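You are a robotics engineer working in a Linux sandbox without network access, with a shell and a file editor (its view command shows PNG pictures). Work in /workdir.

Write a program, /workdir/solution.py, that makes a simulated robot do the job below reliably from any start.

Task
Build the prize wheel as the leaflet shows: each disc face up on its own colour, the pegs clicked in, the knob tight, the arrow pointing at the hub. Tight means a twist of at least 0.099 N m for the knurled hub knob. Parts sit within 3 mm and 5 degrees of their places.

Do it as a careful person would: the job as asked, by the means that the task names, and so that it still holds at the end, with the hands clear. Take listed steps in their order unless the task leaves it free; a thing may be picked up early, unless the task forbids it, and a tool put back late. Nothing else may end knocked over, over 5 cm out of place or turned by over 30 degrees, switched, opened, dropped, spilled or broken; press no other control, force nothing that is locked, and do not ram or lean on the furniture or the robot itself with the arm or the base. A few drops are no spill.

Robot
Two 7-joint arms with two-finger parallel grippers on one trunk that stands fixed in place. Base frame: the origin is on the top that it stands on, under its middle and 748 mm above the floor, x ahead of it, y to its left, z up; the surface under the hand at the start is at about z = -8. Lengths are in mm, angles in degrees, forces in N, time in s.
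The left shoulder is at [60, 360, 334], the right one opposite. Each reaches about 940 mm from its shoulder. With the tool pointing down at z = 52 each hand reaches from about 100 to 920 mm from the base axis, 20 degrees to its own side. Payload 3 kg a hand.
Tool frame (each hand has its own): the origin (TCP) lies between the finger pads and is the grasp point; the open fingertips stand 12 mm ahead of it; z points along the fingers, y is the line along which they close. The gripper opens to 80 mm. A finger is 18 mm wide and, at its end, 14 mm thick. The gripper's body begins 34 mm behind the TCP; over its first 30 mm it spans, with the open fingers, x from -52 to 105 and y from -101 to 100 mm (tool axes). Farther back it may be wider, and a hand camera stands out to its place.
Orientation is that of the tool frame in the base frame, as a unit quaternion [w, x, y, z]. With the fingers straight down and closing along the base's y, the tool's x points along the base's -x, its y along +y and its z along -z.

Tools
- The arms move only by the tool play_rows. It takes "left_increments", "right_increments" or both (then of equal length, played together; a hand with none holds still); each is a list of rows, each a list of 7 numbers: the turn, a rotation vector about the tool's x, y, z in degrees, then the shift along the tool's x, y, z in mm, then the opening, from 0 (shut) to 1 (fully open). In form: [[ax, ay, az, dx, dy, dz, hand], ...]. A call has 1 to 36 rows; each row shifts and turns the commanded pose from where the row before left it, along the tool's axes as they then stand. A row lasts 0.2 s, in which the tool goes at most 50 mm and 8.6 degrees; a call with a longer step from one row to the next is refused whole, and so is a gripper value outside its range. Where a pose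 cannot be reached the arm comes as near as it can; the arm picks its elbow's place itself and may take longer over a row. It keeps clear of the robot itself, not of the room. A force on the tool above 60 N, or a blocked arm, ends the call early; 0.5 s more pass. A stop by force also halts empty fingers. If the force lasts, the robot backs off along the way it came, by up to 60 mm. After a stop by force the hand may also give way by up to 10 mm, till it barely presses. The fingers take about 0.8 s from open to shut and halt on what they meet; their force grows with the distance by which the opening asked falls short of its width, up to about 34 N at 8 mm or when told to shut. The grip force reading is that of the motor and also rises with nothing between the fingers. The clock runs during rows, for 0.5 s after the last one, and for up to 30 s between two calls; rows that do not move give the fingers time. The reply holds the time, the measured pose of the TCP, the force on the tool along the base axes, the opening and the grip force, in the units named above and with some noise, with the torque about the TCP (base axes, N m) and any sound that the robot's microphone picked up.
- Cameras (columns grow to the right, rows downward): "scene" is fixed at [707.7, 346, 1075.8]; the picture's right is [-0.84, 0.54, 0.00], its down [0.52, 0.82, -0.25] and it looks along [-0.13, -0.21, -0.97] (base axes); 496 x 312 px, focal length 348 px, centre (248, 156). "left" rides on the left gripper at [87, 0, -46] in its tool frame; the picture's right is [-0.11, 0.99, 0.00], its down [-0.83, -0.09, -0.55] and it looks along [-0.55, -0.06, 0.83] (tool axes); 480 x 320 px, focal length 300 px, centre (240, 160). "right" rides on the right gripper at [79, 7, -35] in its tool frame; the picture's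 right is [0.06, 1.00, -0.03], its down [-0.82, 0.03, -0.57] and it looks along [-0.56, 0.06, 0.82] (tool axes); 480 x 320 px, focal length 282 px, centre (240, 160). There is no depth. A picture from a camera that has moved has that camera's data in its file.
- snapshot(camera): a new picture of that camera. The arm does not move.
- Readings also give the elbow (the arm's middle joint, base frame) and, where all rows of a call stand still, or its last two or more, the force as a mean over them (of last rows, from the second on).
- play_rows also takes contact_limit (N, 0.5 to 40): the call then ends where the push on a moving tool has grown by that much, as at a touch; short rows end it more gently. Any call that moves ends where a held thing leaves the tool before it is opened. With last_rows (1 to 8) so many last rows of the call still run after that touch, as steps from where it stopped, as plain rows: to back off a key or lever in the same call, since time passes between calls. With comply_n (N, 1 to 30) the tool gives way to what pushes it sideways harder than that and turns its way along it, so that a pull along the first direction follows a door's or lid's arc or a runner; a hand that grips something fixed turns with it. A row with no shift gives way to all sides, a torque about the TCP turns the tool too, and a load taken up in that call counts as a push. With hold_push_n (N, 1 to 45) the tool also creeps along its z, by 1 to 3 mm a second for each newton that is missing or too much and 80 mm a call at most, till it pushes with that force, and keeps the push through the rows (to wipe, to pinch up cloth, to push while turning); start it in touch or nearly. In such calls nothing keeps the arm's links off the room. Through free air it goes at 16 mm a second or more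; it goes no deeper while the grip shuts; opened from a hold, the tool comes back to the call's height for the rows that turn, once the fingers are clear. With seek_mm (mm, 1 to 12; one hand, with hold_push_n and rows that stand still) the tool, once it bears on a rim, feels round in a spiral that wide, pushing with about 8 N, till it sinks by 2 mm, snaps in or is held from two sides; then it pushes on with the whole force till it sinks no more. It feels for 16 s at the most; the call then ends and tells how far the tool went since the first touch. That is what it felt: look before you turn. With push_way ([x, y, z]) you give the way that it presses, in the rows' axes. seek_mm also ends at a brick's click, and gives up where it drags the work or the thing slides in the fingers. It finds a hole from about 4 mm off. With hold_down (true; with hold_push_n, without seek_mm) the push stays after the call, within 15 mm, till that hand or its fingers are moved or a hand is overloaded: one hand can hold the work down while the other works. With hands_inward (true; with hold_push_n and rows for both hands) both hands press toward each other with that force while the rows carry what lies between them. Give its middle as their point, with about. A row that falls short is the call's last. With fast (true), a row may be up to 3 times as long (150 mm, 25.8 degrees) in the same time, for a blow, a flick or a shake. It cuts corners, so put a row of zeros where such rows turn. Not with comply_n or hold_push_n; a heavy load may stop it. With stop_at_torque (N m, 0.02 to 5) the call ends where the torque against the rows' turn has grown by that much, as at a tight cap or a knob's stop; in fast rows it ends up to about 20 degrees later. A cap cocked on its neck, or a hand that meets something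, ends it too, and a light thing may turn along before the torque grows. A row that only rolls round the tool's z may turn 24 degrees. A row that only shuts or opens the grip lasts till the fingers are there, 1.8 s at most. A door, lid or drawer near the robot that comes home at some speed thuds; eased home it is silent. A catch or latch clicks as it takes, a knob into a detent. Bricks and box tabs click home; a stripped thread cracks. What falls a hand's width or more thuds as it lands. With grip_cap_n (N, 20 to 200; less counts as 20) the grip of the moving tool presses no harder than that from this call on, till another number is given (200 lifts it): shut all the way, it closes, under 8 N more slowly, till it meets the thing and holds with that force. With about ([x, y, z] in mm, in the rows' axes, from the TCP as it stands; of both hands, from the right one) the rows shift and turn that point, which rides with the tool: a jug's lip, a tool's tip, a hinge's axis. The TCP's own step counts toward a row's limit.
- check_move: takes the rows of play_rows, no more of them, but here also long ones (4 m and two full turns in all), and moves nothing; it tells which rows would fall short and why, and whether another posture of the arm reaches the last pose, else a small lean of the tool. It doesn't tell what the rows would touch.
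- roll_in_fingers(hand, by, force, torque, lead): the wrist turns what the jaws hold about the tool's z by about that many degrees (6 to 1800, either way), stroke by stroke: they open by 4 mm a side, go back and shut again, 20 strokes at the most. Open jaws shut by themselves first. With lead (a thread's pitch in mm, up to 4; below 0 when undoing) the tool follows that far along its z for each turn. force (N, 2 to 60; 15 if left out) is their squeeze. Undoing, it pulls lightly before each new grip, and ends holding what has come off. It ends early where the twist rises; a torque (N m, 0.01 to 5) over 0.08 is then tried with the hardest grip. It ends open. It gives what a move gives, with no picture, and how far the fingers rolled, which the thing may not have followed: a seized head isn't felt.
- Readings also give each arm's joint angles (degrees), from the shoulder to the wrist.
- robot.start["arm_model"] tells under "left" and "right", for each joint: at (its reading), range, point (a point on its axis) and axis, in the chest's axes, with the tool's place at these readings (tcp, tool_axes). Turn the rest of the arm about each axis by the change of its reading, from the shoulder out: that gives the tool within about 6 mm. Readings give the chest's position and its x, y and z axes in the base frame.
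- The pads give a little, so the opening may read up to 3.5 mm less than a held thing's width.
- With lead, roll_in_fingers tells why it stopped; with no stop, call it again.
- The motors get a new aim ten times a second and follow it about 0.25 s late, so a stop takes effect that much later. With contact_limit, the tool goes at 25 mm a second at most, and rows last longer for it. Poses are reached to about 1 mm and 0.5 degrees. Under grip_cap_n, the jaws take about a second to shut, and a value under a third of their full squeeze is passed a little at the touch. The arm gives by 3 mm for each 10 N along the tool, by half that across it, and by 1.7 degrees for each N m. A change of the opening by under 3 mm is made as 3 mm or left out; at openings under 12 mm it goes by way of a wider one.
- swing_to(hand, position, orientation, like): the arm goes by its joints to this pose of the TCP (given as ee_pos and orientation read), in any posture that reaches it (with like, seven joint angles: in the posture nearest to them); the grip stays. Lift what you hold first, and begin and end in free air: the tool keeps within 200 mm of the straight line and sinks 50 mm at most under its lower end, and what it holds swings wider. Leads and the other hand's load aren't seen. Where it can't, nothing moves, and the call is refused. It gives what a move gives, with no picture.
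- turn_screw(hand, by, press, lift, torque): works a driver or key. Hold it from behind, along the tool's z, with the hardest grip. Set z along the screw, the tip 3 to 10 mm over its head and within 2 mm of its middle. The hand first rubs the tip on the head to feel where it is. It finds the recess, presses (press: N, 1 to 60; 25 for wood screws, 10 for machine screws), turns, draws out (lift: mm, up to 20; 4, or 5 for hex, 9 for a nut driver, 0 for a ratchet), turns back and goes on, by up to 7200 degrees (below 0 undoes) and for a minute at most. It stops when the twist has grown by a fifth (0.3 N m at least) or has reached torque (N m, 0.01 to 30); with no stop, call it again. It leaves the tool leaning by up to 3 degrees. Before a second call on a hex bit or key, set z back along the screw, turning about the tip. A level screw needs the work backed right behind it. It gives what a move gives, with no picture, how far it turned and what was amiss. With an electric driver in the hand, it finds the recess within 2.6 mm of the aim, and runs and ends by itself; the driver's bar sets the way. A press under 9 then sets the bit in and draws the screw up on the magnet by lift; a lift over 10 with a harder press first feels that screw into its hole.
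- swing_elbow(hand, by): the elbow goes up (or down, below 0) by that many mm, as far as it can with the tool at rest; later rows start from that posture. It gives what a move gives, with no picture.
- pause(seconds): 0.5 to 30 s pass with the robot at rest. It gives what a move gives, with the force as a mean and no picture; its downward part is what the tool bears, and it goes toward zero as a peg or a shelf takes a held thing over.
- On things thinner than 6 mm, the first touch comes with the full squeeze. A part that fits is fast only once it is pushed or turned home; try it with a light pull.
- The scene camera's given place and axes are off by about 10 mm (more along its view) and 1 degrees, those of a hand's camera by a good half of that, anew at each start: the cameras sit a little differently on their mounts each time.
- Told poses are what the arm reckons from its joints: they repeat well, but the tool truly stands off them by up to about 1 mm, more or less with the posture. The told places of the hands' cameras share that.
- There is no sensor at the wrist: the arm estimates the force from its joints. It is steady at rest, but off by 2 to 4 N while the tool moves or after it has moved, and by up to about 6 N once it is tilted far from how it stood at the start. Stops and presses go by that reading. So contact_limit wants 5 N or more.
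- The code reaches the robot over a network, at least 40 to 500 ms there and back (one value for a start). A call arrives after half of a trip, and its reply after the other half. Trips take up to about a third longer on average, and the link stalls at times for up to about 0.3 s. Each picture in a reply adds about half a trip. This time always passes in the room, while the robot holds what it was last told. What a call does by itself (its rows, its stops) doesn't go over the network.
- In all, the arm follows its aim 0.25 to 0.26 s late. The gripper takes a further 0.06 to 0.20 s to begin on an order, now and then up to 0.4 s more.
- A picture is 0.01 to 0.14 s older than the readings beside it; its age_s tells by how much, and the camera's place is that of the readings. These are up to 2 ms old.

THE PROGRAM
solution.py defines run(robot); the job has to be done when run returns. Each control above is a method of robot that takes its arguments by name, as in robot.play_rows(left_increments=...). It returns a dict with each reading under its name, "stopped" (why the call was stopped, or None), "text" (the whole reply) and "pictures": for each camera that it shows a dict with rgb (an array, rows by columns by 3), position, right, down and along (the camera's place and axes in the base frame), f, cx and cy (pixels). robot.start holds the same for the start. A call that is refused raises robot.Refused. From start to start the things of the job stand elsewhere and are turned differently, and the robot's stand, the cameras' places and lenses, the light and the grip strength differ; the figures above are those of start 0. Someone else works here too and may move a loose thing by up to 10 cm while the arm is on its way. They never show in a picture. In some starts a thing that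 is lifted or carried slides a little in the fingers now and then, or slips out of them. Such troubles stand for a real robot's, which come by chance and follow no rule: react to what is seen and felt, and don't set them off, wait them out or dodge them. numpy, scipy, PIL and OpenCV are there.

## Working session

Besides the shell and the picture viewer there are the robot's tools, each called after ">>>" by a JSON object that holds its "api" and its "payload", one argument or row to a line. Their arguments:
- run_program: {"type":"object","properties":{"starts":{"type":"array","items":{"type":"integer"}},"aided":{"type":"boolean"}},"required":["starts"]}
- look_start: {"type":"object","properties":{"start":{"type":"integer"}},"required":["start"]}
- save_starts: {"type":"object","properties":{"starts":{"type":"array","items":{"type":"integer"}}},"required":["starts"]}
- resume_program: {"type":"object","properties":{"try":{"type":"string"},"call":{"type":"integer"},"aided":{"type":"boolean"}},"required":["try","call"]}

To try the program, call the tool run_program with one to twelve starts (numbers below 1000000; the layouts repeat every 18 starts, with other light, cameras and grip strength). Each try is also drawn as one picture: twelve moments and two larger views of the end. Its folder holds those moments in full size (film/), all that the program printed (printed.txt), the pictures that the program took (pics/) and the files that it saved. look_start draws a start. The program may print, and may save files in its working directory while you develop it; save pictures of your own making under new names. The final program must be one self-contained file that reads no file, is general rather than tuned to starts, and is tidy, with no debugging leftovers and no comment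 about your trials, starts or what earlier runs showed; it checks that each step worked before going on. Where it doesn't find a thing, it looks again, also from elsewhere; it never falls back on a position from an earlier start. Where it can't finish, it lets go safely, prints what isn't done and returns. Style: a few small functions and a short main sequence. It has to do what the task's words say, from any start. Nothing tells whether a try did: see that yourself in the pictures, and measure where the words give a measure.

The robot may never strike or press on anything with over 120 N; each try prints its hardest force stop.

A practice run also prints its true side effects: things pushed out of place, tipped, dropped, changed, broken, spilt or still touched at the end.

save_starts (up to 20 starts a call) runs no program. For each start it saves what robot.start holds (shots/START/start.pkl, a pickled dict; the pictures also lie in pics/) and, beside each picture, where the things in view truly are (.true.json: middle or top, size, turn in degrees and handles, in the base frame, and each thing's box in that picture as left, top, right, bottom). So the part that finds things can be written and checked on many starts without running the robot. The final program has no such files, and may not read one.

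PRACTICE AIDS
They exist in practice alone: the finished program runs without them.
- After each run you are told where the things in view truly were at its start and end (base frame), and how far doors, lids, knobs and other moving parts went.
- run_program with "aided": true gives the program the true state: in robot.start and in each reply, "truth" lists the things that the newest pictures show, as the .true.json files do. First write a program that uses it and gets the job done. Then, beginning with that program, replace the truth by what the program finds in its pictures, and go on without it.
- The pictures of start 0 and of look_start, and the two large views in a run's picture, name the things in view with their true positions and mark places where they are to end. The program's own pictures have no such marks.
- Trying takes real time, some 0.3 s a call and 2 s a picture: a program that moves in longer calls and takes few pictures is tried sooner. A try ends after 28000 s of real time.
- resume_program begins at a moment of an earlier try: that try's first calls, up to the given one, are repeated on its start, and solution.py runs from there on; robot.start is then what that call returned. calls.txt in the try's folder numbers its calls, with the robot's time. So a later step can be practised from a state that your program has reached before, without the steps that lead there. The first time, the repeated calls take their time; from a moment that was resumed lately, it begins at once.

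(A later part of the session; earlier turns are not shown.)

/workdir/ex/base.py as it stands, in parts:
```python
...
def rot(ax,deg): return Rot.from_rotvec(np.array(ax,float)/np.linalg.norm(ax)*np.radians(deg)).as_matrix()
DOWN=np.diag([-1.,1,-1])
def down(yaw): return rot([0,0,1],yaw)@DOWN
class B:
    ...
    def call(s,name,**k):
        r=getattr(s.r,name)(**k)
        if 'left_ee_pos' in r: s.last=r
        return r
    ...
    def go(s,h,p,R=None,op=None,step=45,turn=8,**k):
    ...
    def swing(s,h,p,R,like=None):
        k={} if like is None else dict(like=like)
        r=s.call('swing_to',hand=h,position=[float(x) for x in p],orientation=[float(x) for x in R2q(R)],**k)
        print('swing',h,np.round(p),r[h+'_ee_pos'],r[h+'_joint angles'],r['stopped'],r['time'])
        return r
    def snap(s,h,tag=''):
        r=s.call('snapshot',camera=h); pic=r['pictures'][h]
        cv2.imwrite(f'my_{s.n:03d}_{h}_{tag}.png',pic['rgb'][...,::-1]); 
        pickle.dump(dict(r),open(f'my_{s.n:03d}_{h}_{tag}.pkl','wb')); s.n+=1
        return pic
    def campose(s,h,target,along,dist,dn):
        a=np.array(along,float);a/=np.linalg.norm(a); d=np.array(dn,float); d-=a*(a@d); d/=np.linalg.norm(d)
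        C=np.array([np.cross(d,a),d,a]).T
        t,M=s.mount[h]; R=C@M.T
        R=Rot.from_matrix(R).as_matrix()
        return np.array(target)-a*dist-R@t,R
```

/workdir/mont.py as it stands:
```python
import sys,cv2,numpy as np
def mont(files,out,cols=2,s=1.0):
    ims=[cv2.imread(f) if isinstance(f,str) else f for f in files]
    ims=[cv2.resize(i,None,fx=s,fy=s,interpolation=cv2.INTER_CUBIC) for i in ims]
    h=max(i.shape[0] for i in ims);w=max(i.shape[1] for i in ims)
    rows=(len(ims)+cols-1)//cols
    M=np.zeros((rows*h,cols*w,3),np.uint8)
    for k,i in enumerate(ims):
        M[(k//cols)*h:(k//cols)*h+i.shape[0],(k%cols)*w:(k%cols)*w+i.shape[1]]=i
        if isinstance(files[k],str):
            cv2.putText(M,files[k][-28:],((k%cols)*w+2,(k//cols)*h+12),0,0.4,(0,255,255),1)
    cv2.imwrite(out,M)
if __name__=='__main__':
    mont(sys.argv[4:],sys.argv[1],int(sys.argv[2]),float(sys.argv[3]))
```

>>> {"api": "run_program", "payload": {
  "starts": [0],
  "aided": true
}}

```text
start 0: the program ran to its end; ended at 47 s after 38 calls; force stops 0; side effects: none; picture: runs/004_start0/film.png
truly, at the start (base frame, mm): prize wheel stand middle [511.0, 15.0, 30.0], turned 95.0 degrees; nylon bearing middle [642.0, -191.0, 11.0], turned 160.0 degrees; six-colour prize wheel middle [468.0, -267.0, 23.0], turned -127.0 degrees; red prize disc middle [514.0, 431.0, 12.0], turned 16.0 degrees; green prize disc middle [480.0, 348.0, 12.0], turned 98.0 degrees; orange prize disc middle [368.0, 284.0, 12.0], turned 136.0 degrees; blue prize disc middle [426.0, 438.0, 12.0], turned 64.0 degrees; purple prize disc middle [430.0, 264.0, 12.0], turned -127.0 degrees; pointer post middle [631.0, -354.0, 42.0], turned -149.0 degrees; arrow pointer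 middle [589.0, 513.0, -2.0], turned 98.0 degrees; rim peg middle [586.0, 158.0, -2.0], turned -55.0 degrees; rim peg middle [571.0, 255.0, 22.0], turned 24.0 degrees; rim peg middle [592.0, 339.0, 22.0], turned 128.0 degrees; rim peg middle [695.0, 117.0, -2.0], turned -157.0 degrees; rim peg middle [657.0, 218.0, 10.0], turned 156.0 degrees; rim peg middle [656.0, 270.0, 10.0], turned 85.0 degrees
truly, at the end (base frame, mm): prize wheel stand middle [511.0, 15.0, 30.0], turned 95.0 degrees; nylon bearing middle [642.0, -191.0, 11.0], turned 160.0 degrees; six-colour prize wheel middle [468.0, -267.0, 23.0], turned -127.0 degrees; red prize disc middle [514.0, 431.0, 12.0], turned 16.0 degrees; green prize disc middle [480.0, 348.0, 12.0], turned 98.0 degrees; orange prize disc middle [368.0, 284.0, 12.0], turned 136.0 degrees; blue prize disc middle [426.0, 438.0, 12.0], turned 64.0 degrees; purple prize disc middle [430.0, 264.0, 12.0], turned -127.0 degrees; pointer post middle [631.0, -354.0, 42.0], turned -149.0 degrees; arrow pointer middle [589.0, 513.0, -2.0], turned 98.0 degrees; rim peg middle [586.0, 158.0, -2.0], turned -55.0 degrees; rim peg middle [571.0, 255.0, 22.0], turned 24.0 degrees; rim peg middle [592.0, 339.0, 22.0], turned 128.0 degrees; rim peg middle [695.0, 117.0, -2.0], turned -157.0 degrees; rim peg middle [657.0, 218.0, 10.0], turned 156.0 degrees; rim peg middle [656.0, 270.0, 10.0], turned 85.0 degrees
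.7, -5.6, 130.4, 3.9, 70.5, 5.9] t 12.7 []
go right [ 463.8 -282.2  108.9] err [ 0.7 -0.9  0.5] [-0.46  0.46 -0.11] None F [2.4, 2.3, 0.9] w 79.9 q [15.3, 4.4, -4.3, 153.8, 0.0, 22.3, 11.0] t 14.8 []
go right [ 600 -200  150] err [-0.4  0.7 -0.1] [0.   0.11 0.  ] None F [1.3, -0.1, 0.5] w 79.9 q [20.8, 17.8, -4.2, 124.5, 2.1, 37.9, 15.2] t 16.8 []
go right [ 654.7 -204.4   75.2] err [0.1 0.9 0.8] [ 0.11 -0.11  0.  ] None F [0.6, -0.6, 1.2] w 79.9 q [18.3, 33.3, -3.5, 112.5, 3.5, 34.2, 12.3] t 18.2 []
go right [ 600 -250  150] err [-0.1  0.  -0.3] [ 0.11 -0.23  0.  ] None F [0.7, 1.7, 0.3] w 79.9 q [16.6, 16.1, -5.0, 127.3, 2.4, 36.5, 9.9] t 20.9 []
go right [ 621.2 -355.7  147.2] err [ 0.   0.2 -0.2] [-0.34  0.    0.23] None F [3.4, 0.6, 2.0] w 79.9 q [8.5, 18.0, -7.9, 124.9, 3.5, 37.3, -2.0] t 23.0 []
go right [ 578.7 -337.7  133.9] err [-0.1 -0.8  0.6] [ 0.28 -0.16  0.01] None F [5.8, 1.9, 0.7] w 79.9 q [42.4, 16.4, -41.4, 146.5, -24.0, -2.3, 48.6] t 26.1 []
go right [ 500 -300  250] err [ 0.6 -0.6  0.3] [ 0.   -0.11 -0.11] None F [4.1, 2.1, 1.5] w 79.9 q [34.0, -12.4, -26.3, 144.3, -7.5, 47.0, 13.4] t 28.2 []
go left [517.3 354.7 346.2] err [-0.7 -0.6  0.9] [ 0.39 -0.29  0.15] None F [-0.5, 0.6, 0.6] w 79.9 q [-8.7, -0.7, 9.3, 114.5, 0.1, 90.9, 0.9] t 29.8 []
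go left [612.8 279.9 105.2] err [-1.2 -2.1 -0.2] [-0.23  0.46  0.11] None F [-0.6, -0.4, 2.3] w 79.9 q [-1.5, 22.9, 9.6, 125.3, -6.4, 32.6, 12.9] t 32.5 []
go left [675.8 256.4  55.2] err [ 0.3  0.1 -0.1] [-0.11  0.11 -0.46] None F [-2.0, 1.1, 1.0] w 79.9 q [1.6, 37.3, 8.0, 109.4, -8.5, 33.9, 14.5] t 34.2 []
go left [600.3 307.   73.5] err [-0.6 -0.3 -0.9] [-0.23 -0.34  0.  ] None F [0.4, -0.4, 1.7] w 79.9 q [-3.3, 25.2, 8.1, 128.5, -7.4, 26.4, 10.8] t 36.0 []
go left [550 450 150] err [ 0.7 -1.   0.5] [0.   0.11 0.46] None F [0.6, 0.4, 0.9] w 79.9 q [-16.6, 9.1, 6.2, 137.6, -1.9, 33.4, -8.6] t 38.8 []
go left [609.3 520.   53.5] err [0.  0.5 1.1] [ 0.11  0.   -0.23] None F [0.1, -0.4, 0.6] w 79.9 q [-19.7, 30.8, 3.2, 121.5, -3.7, 27.7, -13.8] t 41.0 []
go left [550 450 150] err [-0.6  0.3 -0.6] [ 0.23 -0.23 -0.23] None F [-0.4, 1.1, 1.1] w 79.9 q [-16.2, 9.0, 5.7, 138.1, -1.9, 32.7, -9.2] t 42.9 []
go left [514.8 407.6  71.9] err [ 0.3 -1.1  0.4] [-0.23  0.34  0.46] None F [-0.1, 1.0, 0.5] w 79.9 q [-12.5, 16.1, 5.8, 144.8, -4.2, 19.5, -2.5] t 44.3 []
go left [550 450 150] err [-0.7  0.   0.3] [ 0.    0.   -0.11] None F [-0.9, 0.4, 0.9] w 0.0 q [-16.1, 8.9, 5.6, 137.9, -1.5, 33.2, -9.4] t 46.1 []
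```

```bash
cd /workdir; python3 mont.py v/a.png 3 1.35 runs/004_start0/my_00[0-7]*.png;  python3 mont.py v/b.png 3 1.35 runs/004_start0/my_00[8-9]*.png runs/004_start0/my_01[0-5]*.png
```

```text
(no output)
```

View /workdir/v/a.png

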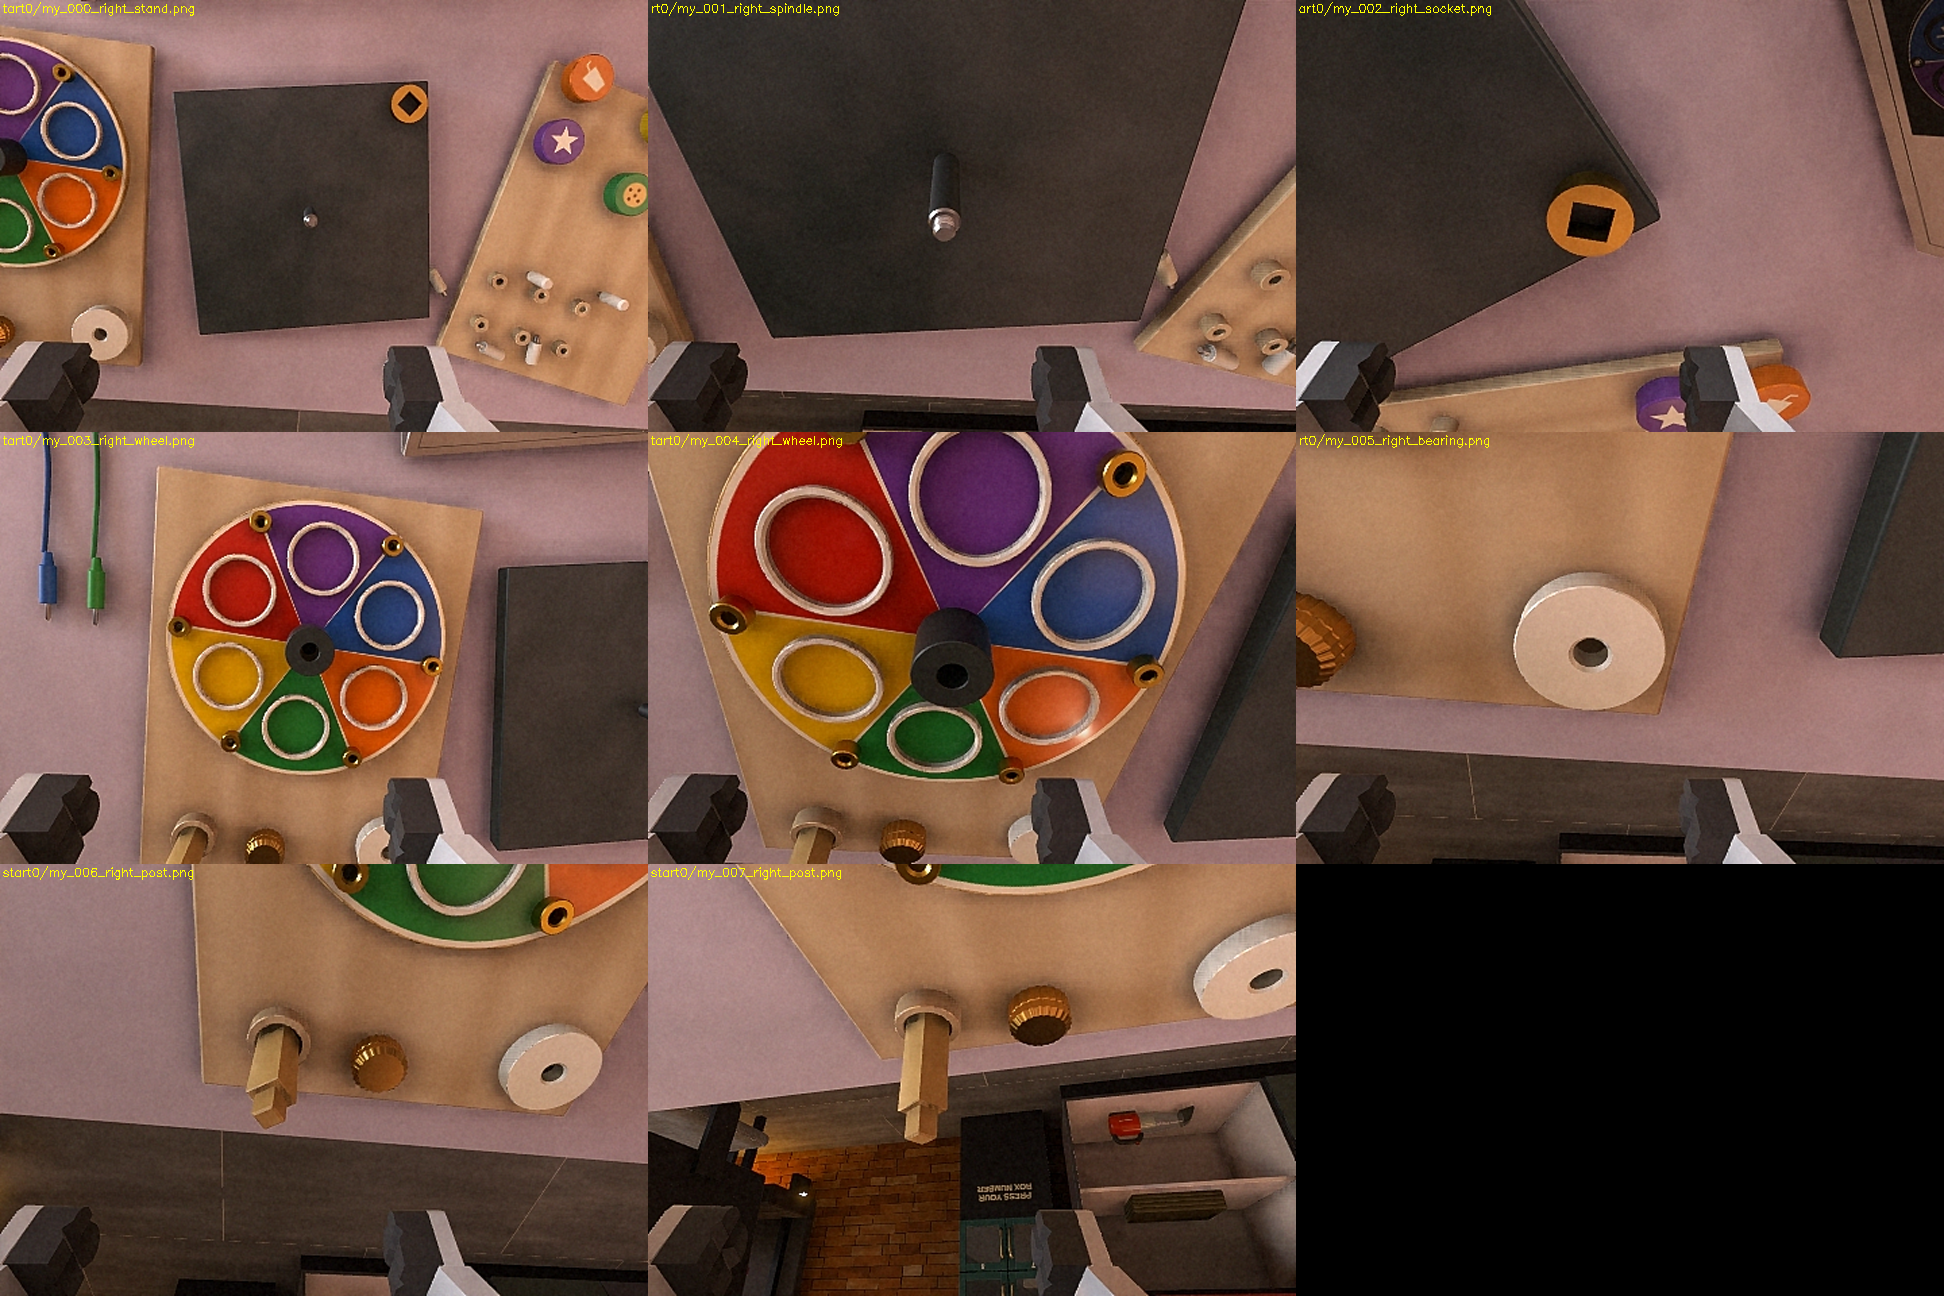

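View /workdir/v/b.png

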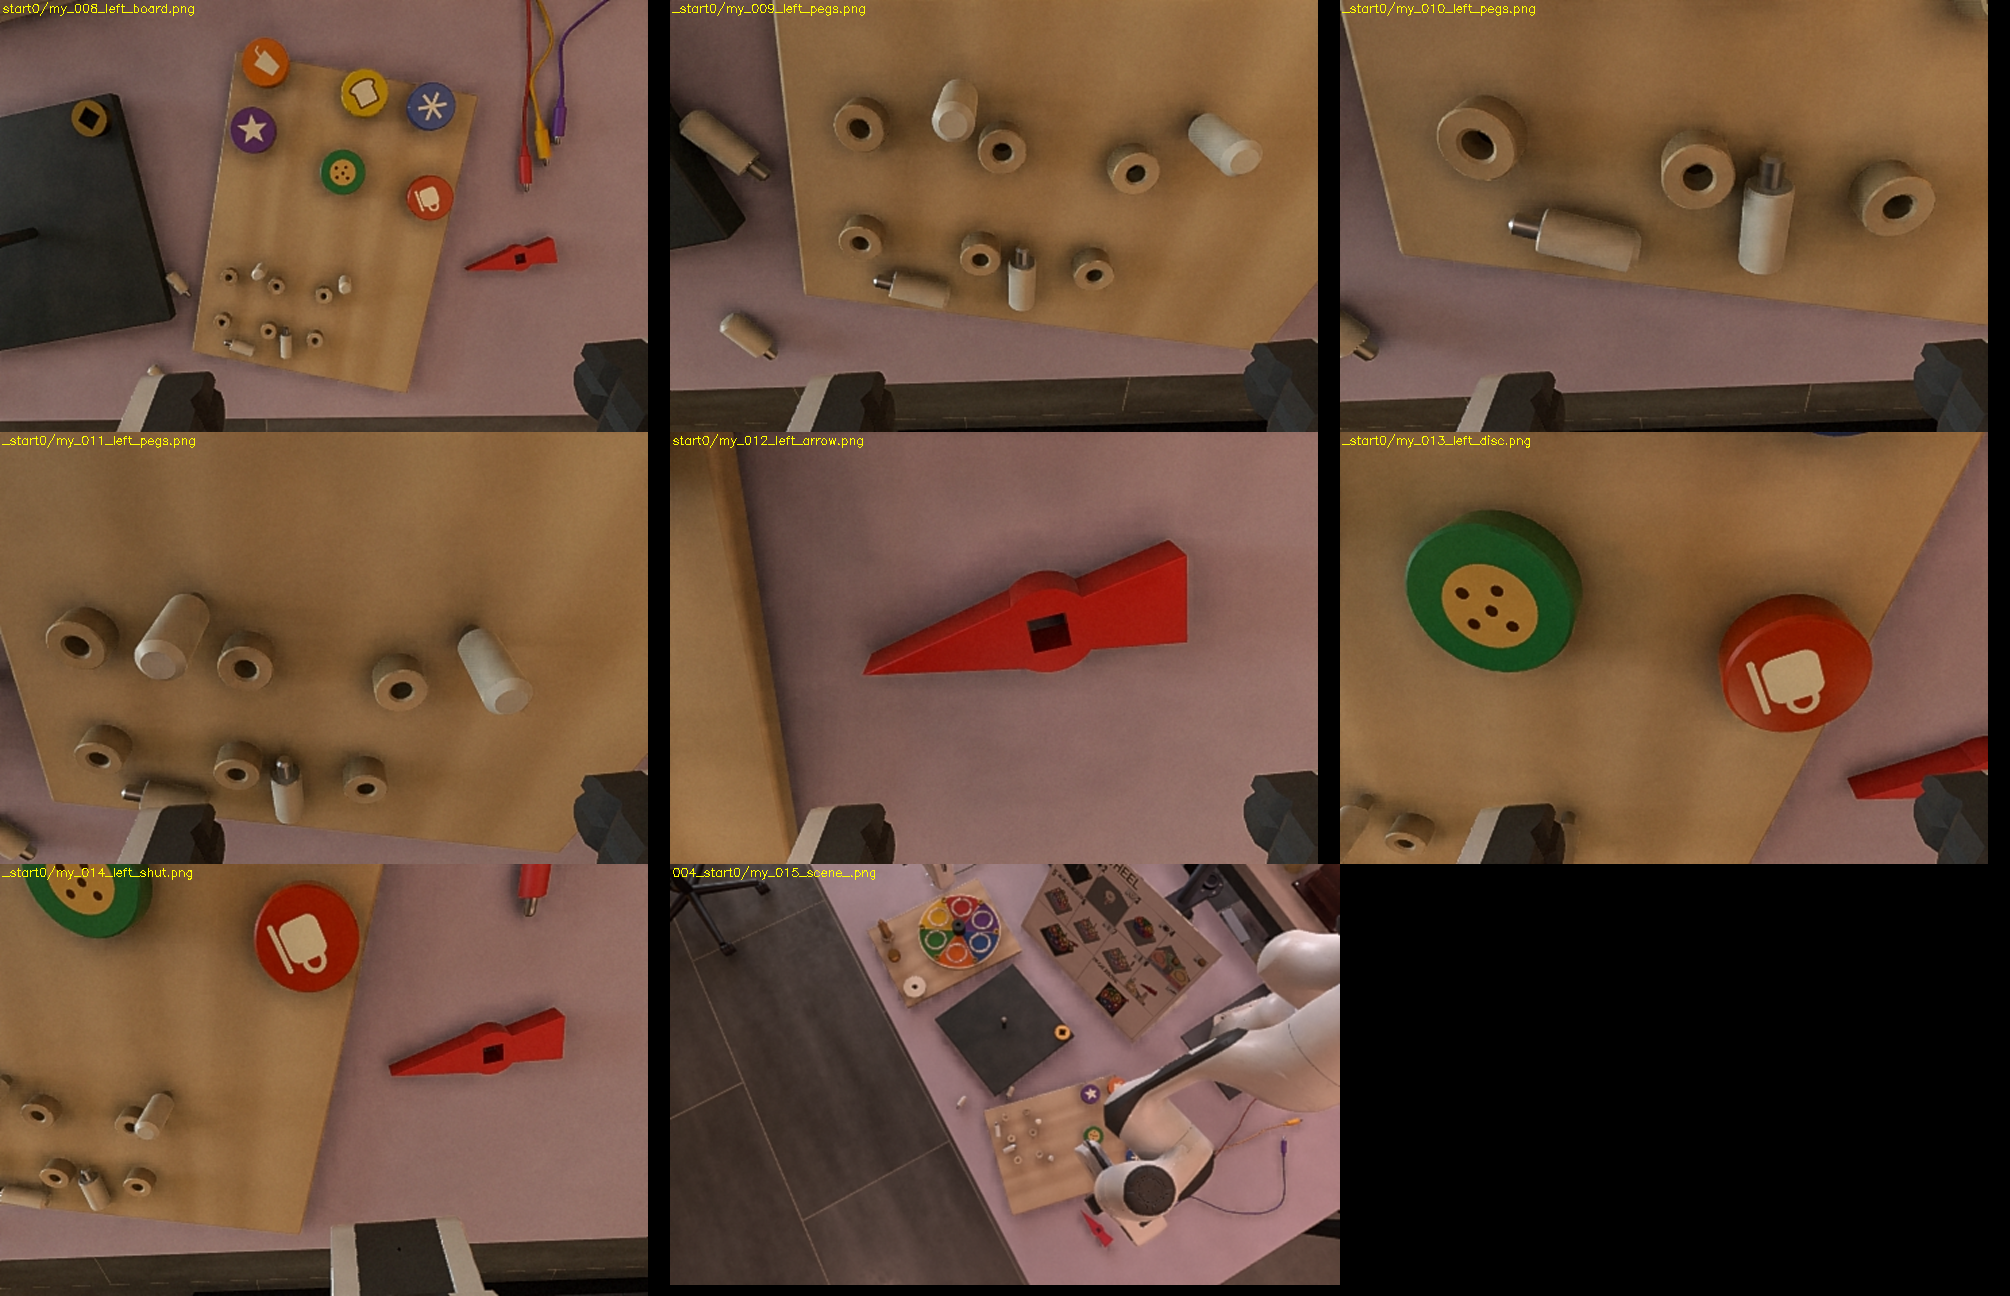

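>>> {"api": "save_starts", "payload": {
  "starts": [18,19,20,21,22,23,24,25,36,37,38,54]
}}

```text
shots/18: start.pkl, pics/000_scene.true.json, pics/000_right.true.json, pics/000_left.true.json
shots/19: start.pkl, pics/000_scene.true.json, pics/000_right.true.json, pics/000_left.true.json
shots/20: start.pkl, pics/000_scene.true.json, pics/000_right.true.json, pics/000_left.true.json
shots/21: start.pkl, pics/000_scene.true.json, pics/000_right.true.json, pics/000_left.true.json
shots/22: start.pkl, pics/000_scene.true.json, pics/000_right.true.json, pics/000_left.true.json
shots/23: start.pkl, pics/000_scene.true.json, pics/000_right.true.json, pics/000_left.true.json
shots/24: start.pkl, pics/000_scene.true.json, pics/000_right.true.json, pics/000_left.true.json
shots/25: start.pkl, pics/000_scene.true.json, pics/000_right.true.json, pics/000_left.true.json
shots/36: start.pkl, pics/000_scene.true.json, pics/000_right.true.json, pics/000_left.true.json
shots/37: start.pkl, pics/000_scene.true.json, pics/000_right.true.json, pics/000_left.true.json
shots/38: start.pkl, pics/000_scene.true.json, pics/000_right.true.json, pics/000_left.true.json
shots/54: start.pkl, pics/000_scene.true.json, pics/000_right.true.json, pics/000_left.true.json
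```

```bash
cd /workdir; cat > ex/e3.py <<'E'
def run(robot):
    b=B(robot)
    def look(h,tg,dist,tag,yaw=0,lean=0,roll=0):
        R=rot([0,0,1],yaw)@rot([1,0,0],roll)@rot([0,1,0],lean)@DOWN
        t,M=b.mount[h]; a=R@M[:,2]
        p=np.array(tg)-a*dist-R@t
        b.go(h,p,R); b.call('pause',seconds=0.5); b.snap(h,tag)
    W=[468,-267,20]
    look('right',W,260,'wheel',lean=25)
    look('right',W,170,'wheel',lean=10)
    look('right',W,220,'wheel',yaw=-60)
    look('right',W,330,'wheel',yaw=0,lean=10,roll=20)
    look('right',W,200,'wheel',yaw=70,lean=15)
    look('right',W,200,'wheel',yaw=140,lean=-20)
    look('right',W,220,'wheel',yaw=90,lean=-30)
    b.go('right',[500,-100,250],down(90))
    S=[511,15,30]
    look('right',S,180,'stand',yaw=90,lean=-20)
    look('right',S,300,'stand',yaw=90,lean=20)
    look('right',S,250,'stand',yaw=150,lean=0)
    look('right',S,230,'stand',yaw=0,lean=15)
    # hands look at each other
    b.go('right',[520,-100,250],down(0))
    b.go('left',[520,250,200],down(0),op=12)
    p,R=b.campose('right',[520,250,240],[0,1,-0.05],260,[0,0,-1])
    b.swing('right',p,R); b.snap('right','hand')
    b.go('left',[520,250,200],down(-90)); b.snap('right','hand')
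    b.go('left',[520,170,230],down(-90)); b.snap('right','hand')
    b.go('left',[520,170,230],down(-90),op=50); b.call('pause',seconds=1);b.snap('right','hand')
    b.snap('scene')
E
cat ex/base.py ex/e3.py > solution.py
python3 - <<'E'
import json
for s in (0,18,36,54,1,19,37):
    seen={}
    for c in ['scene','left','right']:
        for t in json.load(open(f'shots/{s}/pics/000_{c}.true.json'))['things']:
            seen[(t['name'],tuple(t['centre']))]=t
    print('==',s,' | '.join(f"{t['name'].replace('prize ','')[:7]} {int(t['centre'][0])},{int(t['centre'][1])},{int(t['centre'][2])}"+(f" T{t['tilt']}" if t['tilt'] else '')+(f" S{t['size'][0]} Y{t['yaw']}" if 'stand' in t['name'] or 'knob' in t['name'] else '') for t in seen.values()))
E
```

```text
== 0 wheel s 511,15,30 S244.0 Y95.0 | nylon b 642,-191,11 | six-col 468,-267,23 | red dis 514,431,12 | green d 480,348,12 | orange  368,284,12 | blue di 426,438,12 | purple  430,264,12 | pointer 631,-354,42 | arrow p 589,513,-2 | rim peg 586,158,-2 T90 | rim peg 571,255,22 | rim peg 592,339,22 | rim peg 695,117,-2 T90 | rim peg 657,218,10 T90 | rim peg 656,270,10 T90
== 18 wheel s 511,15,30 S244.0 Y95.0 | nylon b 642,-191,11 | six-col 468,-267,23 | red dis 514,432,12 | yellow  407,376,12 | green d 480,348,12 | orange  368,284,12 | blue di 426,438,12 | purple  430,264,12 | pointer 631,-354,42 | arrow p 589,513,-2 | rim peg 568,172,-2 T90 | rim peg 571,255,22 | rim peg 592,339,22 | rim peg 695,117,-2 T90 | rim peg 657,219,10 T90
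== 36 wheel s 511,15,30 S244.0 Y95.0 | nylon b 642,-191,11 | six-col 468,-267,23 | red dis 514,431,12 | yellow  407,376,12 | green d 480,348,12 | orange  368,284,12 | blue di 426,438,12 | purple  430,264,12 | pointer 631,-354,42 | arrow p 589,513,-2 | rim peg 574,165,-2 T90 | rim peg 571,255,22 | rim peg 592,339,22 | rim peg 695,117,-2 T90 | rim peg 657,218,10 T90
== 54 wheel s 511,15,30 S244.0 Y95.0 | nylon b 642,-191,11 | six-col 468,-267,23 | red dis 514,431,12 | yellow  407,376,12 | green d 480,348,12 | orange  368,284,12 | blue di 426,438,12 | purple  430,264,12 | pointer 631,-354,42 | arrow p 589,513,-2 | rim peg 575,164,-2 T90 | rim peg 571,255,22 | rim peg 592,339,22 | rim peg 695,117,-2 T90 | rim peg 657,218,10 T90
== 1 wheel s 484,28,31 S240.0 Y85.0 | nylon b 636,-234,12 | six-col 467,-273,24 | red dis 379,351,8 T20 | yellow  510,326,13 | green d 411,271,13 | orange  373,459,1 | blue di 507,442,13 | purple  486,250,13 | pointer 598,-398,43 | arrow p 616,503,0 | rim peg 563,177,0 T90 | rim peg 569,262,11 T90 | rim peg 620,385,11 T90 | rim peg 628,163,0 T90 | rim peg 695,243,11 T90
== 19 wheel s 484,28,31 S240.0 Y85.0 | nylon b 636,-234,12 | six-col 467,-273,24 | red dis 379,351,8 T20 | yellow  510,326,13 | green d 411,271,13 | orange  373,459,1 | blue di 507,442,13 | purple  486,250,13 | pointer 598,-398,43 | arrow p 616,503,0 | rim peg 563,177,0 T90 | rim peg 569,262,11 T90 | rim peg 620,385,11 T90 | rim peg 628,163,0 T90 | rim peg 695,243,11 T90
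== 37 wheel s 484,28,31 S240.0 Y85.0 | nylon b 636,-234,12 | six-col 467,-273,24 | red dis 379,351,8 T20 | yellow  510,326,13 | green d 411,271,13 | orange  373,459,1 | blue di 507,442,13 | purple  486,250,13 | pointer 598,-398,43 | arrow p 616,503,0 | rim peg 563,177,0 T90 | rim peg 569,262,11 T90 | rim peg 620,385,11 T90 | rim peg 628,163,0 T90 | rim peg 695,243,11 T90
```

>>> {"api": "run_program", "payload": {
  "starts": [0],
  "aided": true
}}

```text
start 0: the program crashed; ended at 55 s after 37 calls; force stops 0; side effects: none; picture: runs/006_start0/film.png
truly, at the start (base frame, mm): prize wheel stand middle [511.0, 15.0, 30.0], turned 95.0 degrees; nylon bearing middle [642.0, -191.0, 11.0], turned 160.0 degrees; six-colour prize wheel middle [468.0, -267.0, 23.0], turned -127.0 degrees; red prize disc middle [514.0, 431.0, 12.0], turned 16.0 degrees; green prize disc middle [480.0, 348.0, 12.0], turned 98.0 degrees; orange prize disc middle [368.0, 284.0, 12.0], turned 136.0 degrees; blue prize disc middle [426.0, 438.0, 12.0], turned 64.0 degrees; purple prize disc middle [430.0, 264.0, 12.0], turned -127.0 degrees; pointer post middle [631.0, -354.0, 42.0], turned -149.0 degrees; arrow pointer middle [589.0, 513.0, -2.0], turned 98.0 degrees; rim peg middle [586.0, 158.0, -2.0], turned -55.0 degrees; rim peg middle [571.0, 255.0, 22.0], turned 24.0 degrees; rim peg middle [592.0, 339.0, 22.0], turned 128.0 degrees; rim peg middle [695.0, 117.0, -2.0], turned -157.0 degrees; rim peg middle [657.0, 218.0, 10.0], turned 156.0 degrees; rim peg middle [656.0, 270.0, 10.0], turned 85.0 degrees
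truly, at the end (base frame, mm): prize wheel stand middle [511.0, 15.0, 30.0], turned 95.0 degrees; nylon bearing middle [642.0, -191.0, 11.0], turned 160.0 degrees; six-colour prize wheel middle [468.0, -267.0, 23.0], turned -127.0 degrees; red prize disc middle [514.0, 431.0, 12.0], turned 16.0 degrees; yellow prize disc middle [407.0, 376.0, 12.0], turned 110.0 degrees; green prize disc middle [480.0, 348.0, 12.0], turned 98.0 degrees; orange prize disc middle [368.0, 284.0, 12.0], turned 136.0 degrees; blue prize disc middle [426.0, 438.0, 12.0], turned 64.0 degrees; purple prize disc middle [430.0, 264.0, 12.0], turned -127.0 degrees; pointer post middle [631.0, -354.0, 42.0], turned -149.0 degrees; arrow pointer middle [589.0, 513.0, -2.0], turned 98.0 degrees; rim peg middle [586.0, 158.0, -2.0], turned -55.0 degrees; rim peg middle [571.0, 255.0, 22.0], turned 24.0 degrees; rim peg middle [592.0, 339.0, 22.0], turned 128.0 degrees; rim peg middle [695.0, 117.0, -2.0], turned -157.0 degrees; rim peg middle [657.0, 218.0, 10.0], turned 156.0 degrees
.8 -0.5  0.6] [-0.1  -0.34  0.05] None F [0.2, 1.3, 0.5] w 79.9 q [20.8, -24.8, -31.9, 153.2, 6.1, 61.0, -12.6] t 15.3 []
go right [ 485.8 -270.9  154.1] err [-1.   1.1  0.1] [0.08 0.09 0.19] None F [2.2, 1.8, -0.8] w 79.9 q [35.4, 3.2, -20.1, 143.4, -16.2, 43.5, -42.2] t 19.9 []
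go right [ 537.  -301.3  131.2] err [ 0.4 -0.  -0.3] [ 0.03 -0.16  0.09] None F [-1.1, 1.6, 0.1] w 79.9 q [19.2, 15.5, -16.1, 129.8, 22.6, 52.5, -153.5] t 24.5 []
go right [ 487.2 -378.1  125.2] err [-0.8 -0.1  0.7] [-0.1  -0.06 -0.1 ] None F [1.8, 3.3, 2.2] w 79.9 q [10.3, 7.4, -20.2, 144.8, 48.3, 45.2, -139.7] t 28.4 []
go right [ 500 -100  250] err [ 1.6 -0.4  1.7] [ 0.32 -0.   -0.32] None F [1.8, 0.9, 1.3] w 79.9 q [27.9, -0.3, 2.5, 131.7, 0.3, 48.5, -59.5] t 32.6 []
go right [527.9 -43.7 129.6] err [-1.3 -0.   0. ] [0.12 0.24 0.04] None F [0.5, 0.5, 1.0] w 79.9 q [24.3, 18.8, 8.8, 129.7, 35.3, 25.1, -89.0] t 34.2 []
go right [534.8   4.5 260.1] err [ 0.4 -0.3 -0.2] [-0.03  0.01  0.08] None F [3.8, 1.1, -1.1] w 79.9 q [45.9, 20.3, -4.5, 100.5, -13.9, 73.2, -42.9] t 38.0 []
go right [573.8   2.9 201.4] err [ 0.4  0.1 -0.5] [-0.25 -0.05 -0.02] None F [2.4, 0.9, 0.3] w 79.9 q [31.4, 22.4, 4.2, 108.2, -2.4, 49.6, -113.2] t 42.2 []
go right [503.6  -4.8 192.3] err [-0.6 -0.1  0.3] [-0.01  0.06 -0.11] None F [2.3, -0.9, -0.5] w 79.9 q [48.3, 19.9, -12.9, 111.9, 14.8, 61.9, 27.2] t 48.6 []
go right [ 520 -100  250] err [-0.4 -0.2  0.1] [ 0.23  0.23 -0.11] None F [0.8, 1.2, 0.0] w 79.9 q [47.0, 2.5, -17.6, 128.4, 1.4, 49.2, 28.5] t 51.8 []
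go left [520 250 200] err [0.4 0.6 0.6] [ 0.   -0.11  0.23] None F [-0.4, 0.0, 1.1] w 11.6 q [-2.9, -1.0, 16.3, 141.4, 0.4, 39.5, 13.3] t 54.4 []
Traceback (most recent call last):
  File "solution.py", line 87, in run
    b.swing('right',p,R); b.snap('right','hand')
    ~~~~~~~^^^^^^^^^^^^^
  File "solution.py", line 48, in swing
    r=s.call('swing_to',hand=h,position=[float(x) for x in p],orientation=[float(x) for x in R2q(R)],**k)
  File "solution.py", line 22, in call
    r=getattr(s.r,name)(**k)
Refused: it found no way there; nothing moved
```

```bash
cd /workdir; cat > crop.py <<'E'
import pickle,cv2,numpy as np,glob
from mont import mont
def load(f):
    r=pickle.load(open(glob.glob(f)[0],'rb')); return list(r['pictures'].values())[0]
def proj(p,X):
    d=np.array(X,float)-p['position']; z=d@p['along']
    return np.array([p['cx']+p['f']*(d@p['right'])/z,p['cy']+p['f']*(d@p['down'])/z]),z
def crop(p,X,mm,out=400,gain=1.0):
    (u,v),z=proj(p,X); s=out/(mm*p['f']/z)
    M=np.array([[s,0,out/2-s*u],[0,s,out/2-s*v]])
    return cv2.convertScaleAbs(cv2.warpAffine(p['rgb'][...,::-1].copy(),M,(out,out),flags=cv2.INTER_CUBIC),alpha=gain)
E
python3 - <<'E'
from crop import *
A=lambda i:load(f'runs/004_start0/my_{i:03d}*.pkl'); Bb=lambda i:load(f'runs/006_start0/my_{i:03d}*.pkl')
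ims=[crop(Bb(7),[511,15,45],90,gain=1.6),crop(A(1),[511,15,60],40,gain=1.5),crop(Bb(6),[468,-267,30],70,gain=1.8),crop(A(4),[468,-267,35],50,gain=2.5),
crop(Bb(6),[440,-340,15],90,gain=1.2),crop(Bb(5),[540,-330,15],70,gain=1.2),crop(A(4),[397,-200,18],35,gain=1.2),crop(A(5),[642,-191,17],35,gain=1.1),
crop(A(2),[415,110,18],50,gain=1.5),crop(A(7),[631,-354,55],70,gain=1.2),crop(A(7),[640,-295,15],50,gain=1.2),crop(A(12),[589,513,0],40,gain=1.4)]
mont(ims,'v/a.png',4)
E
```

```text
(no output)
```

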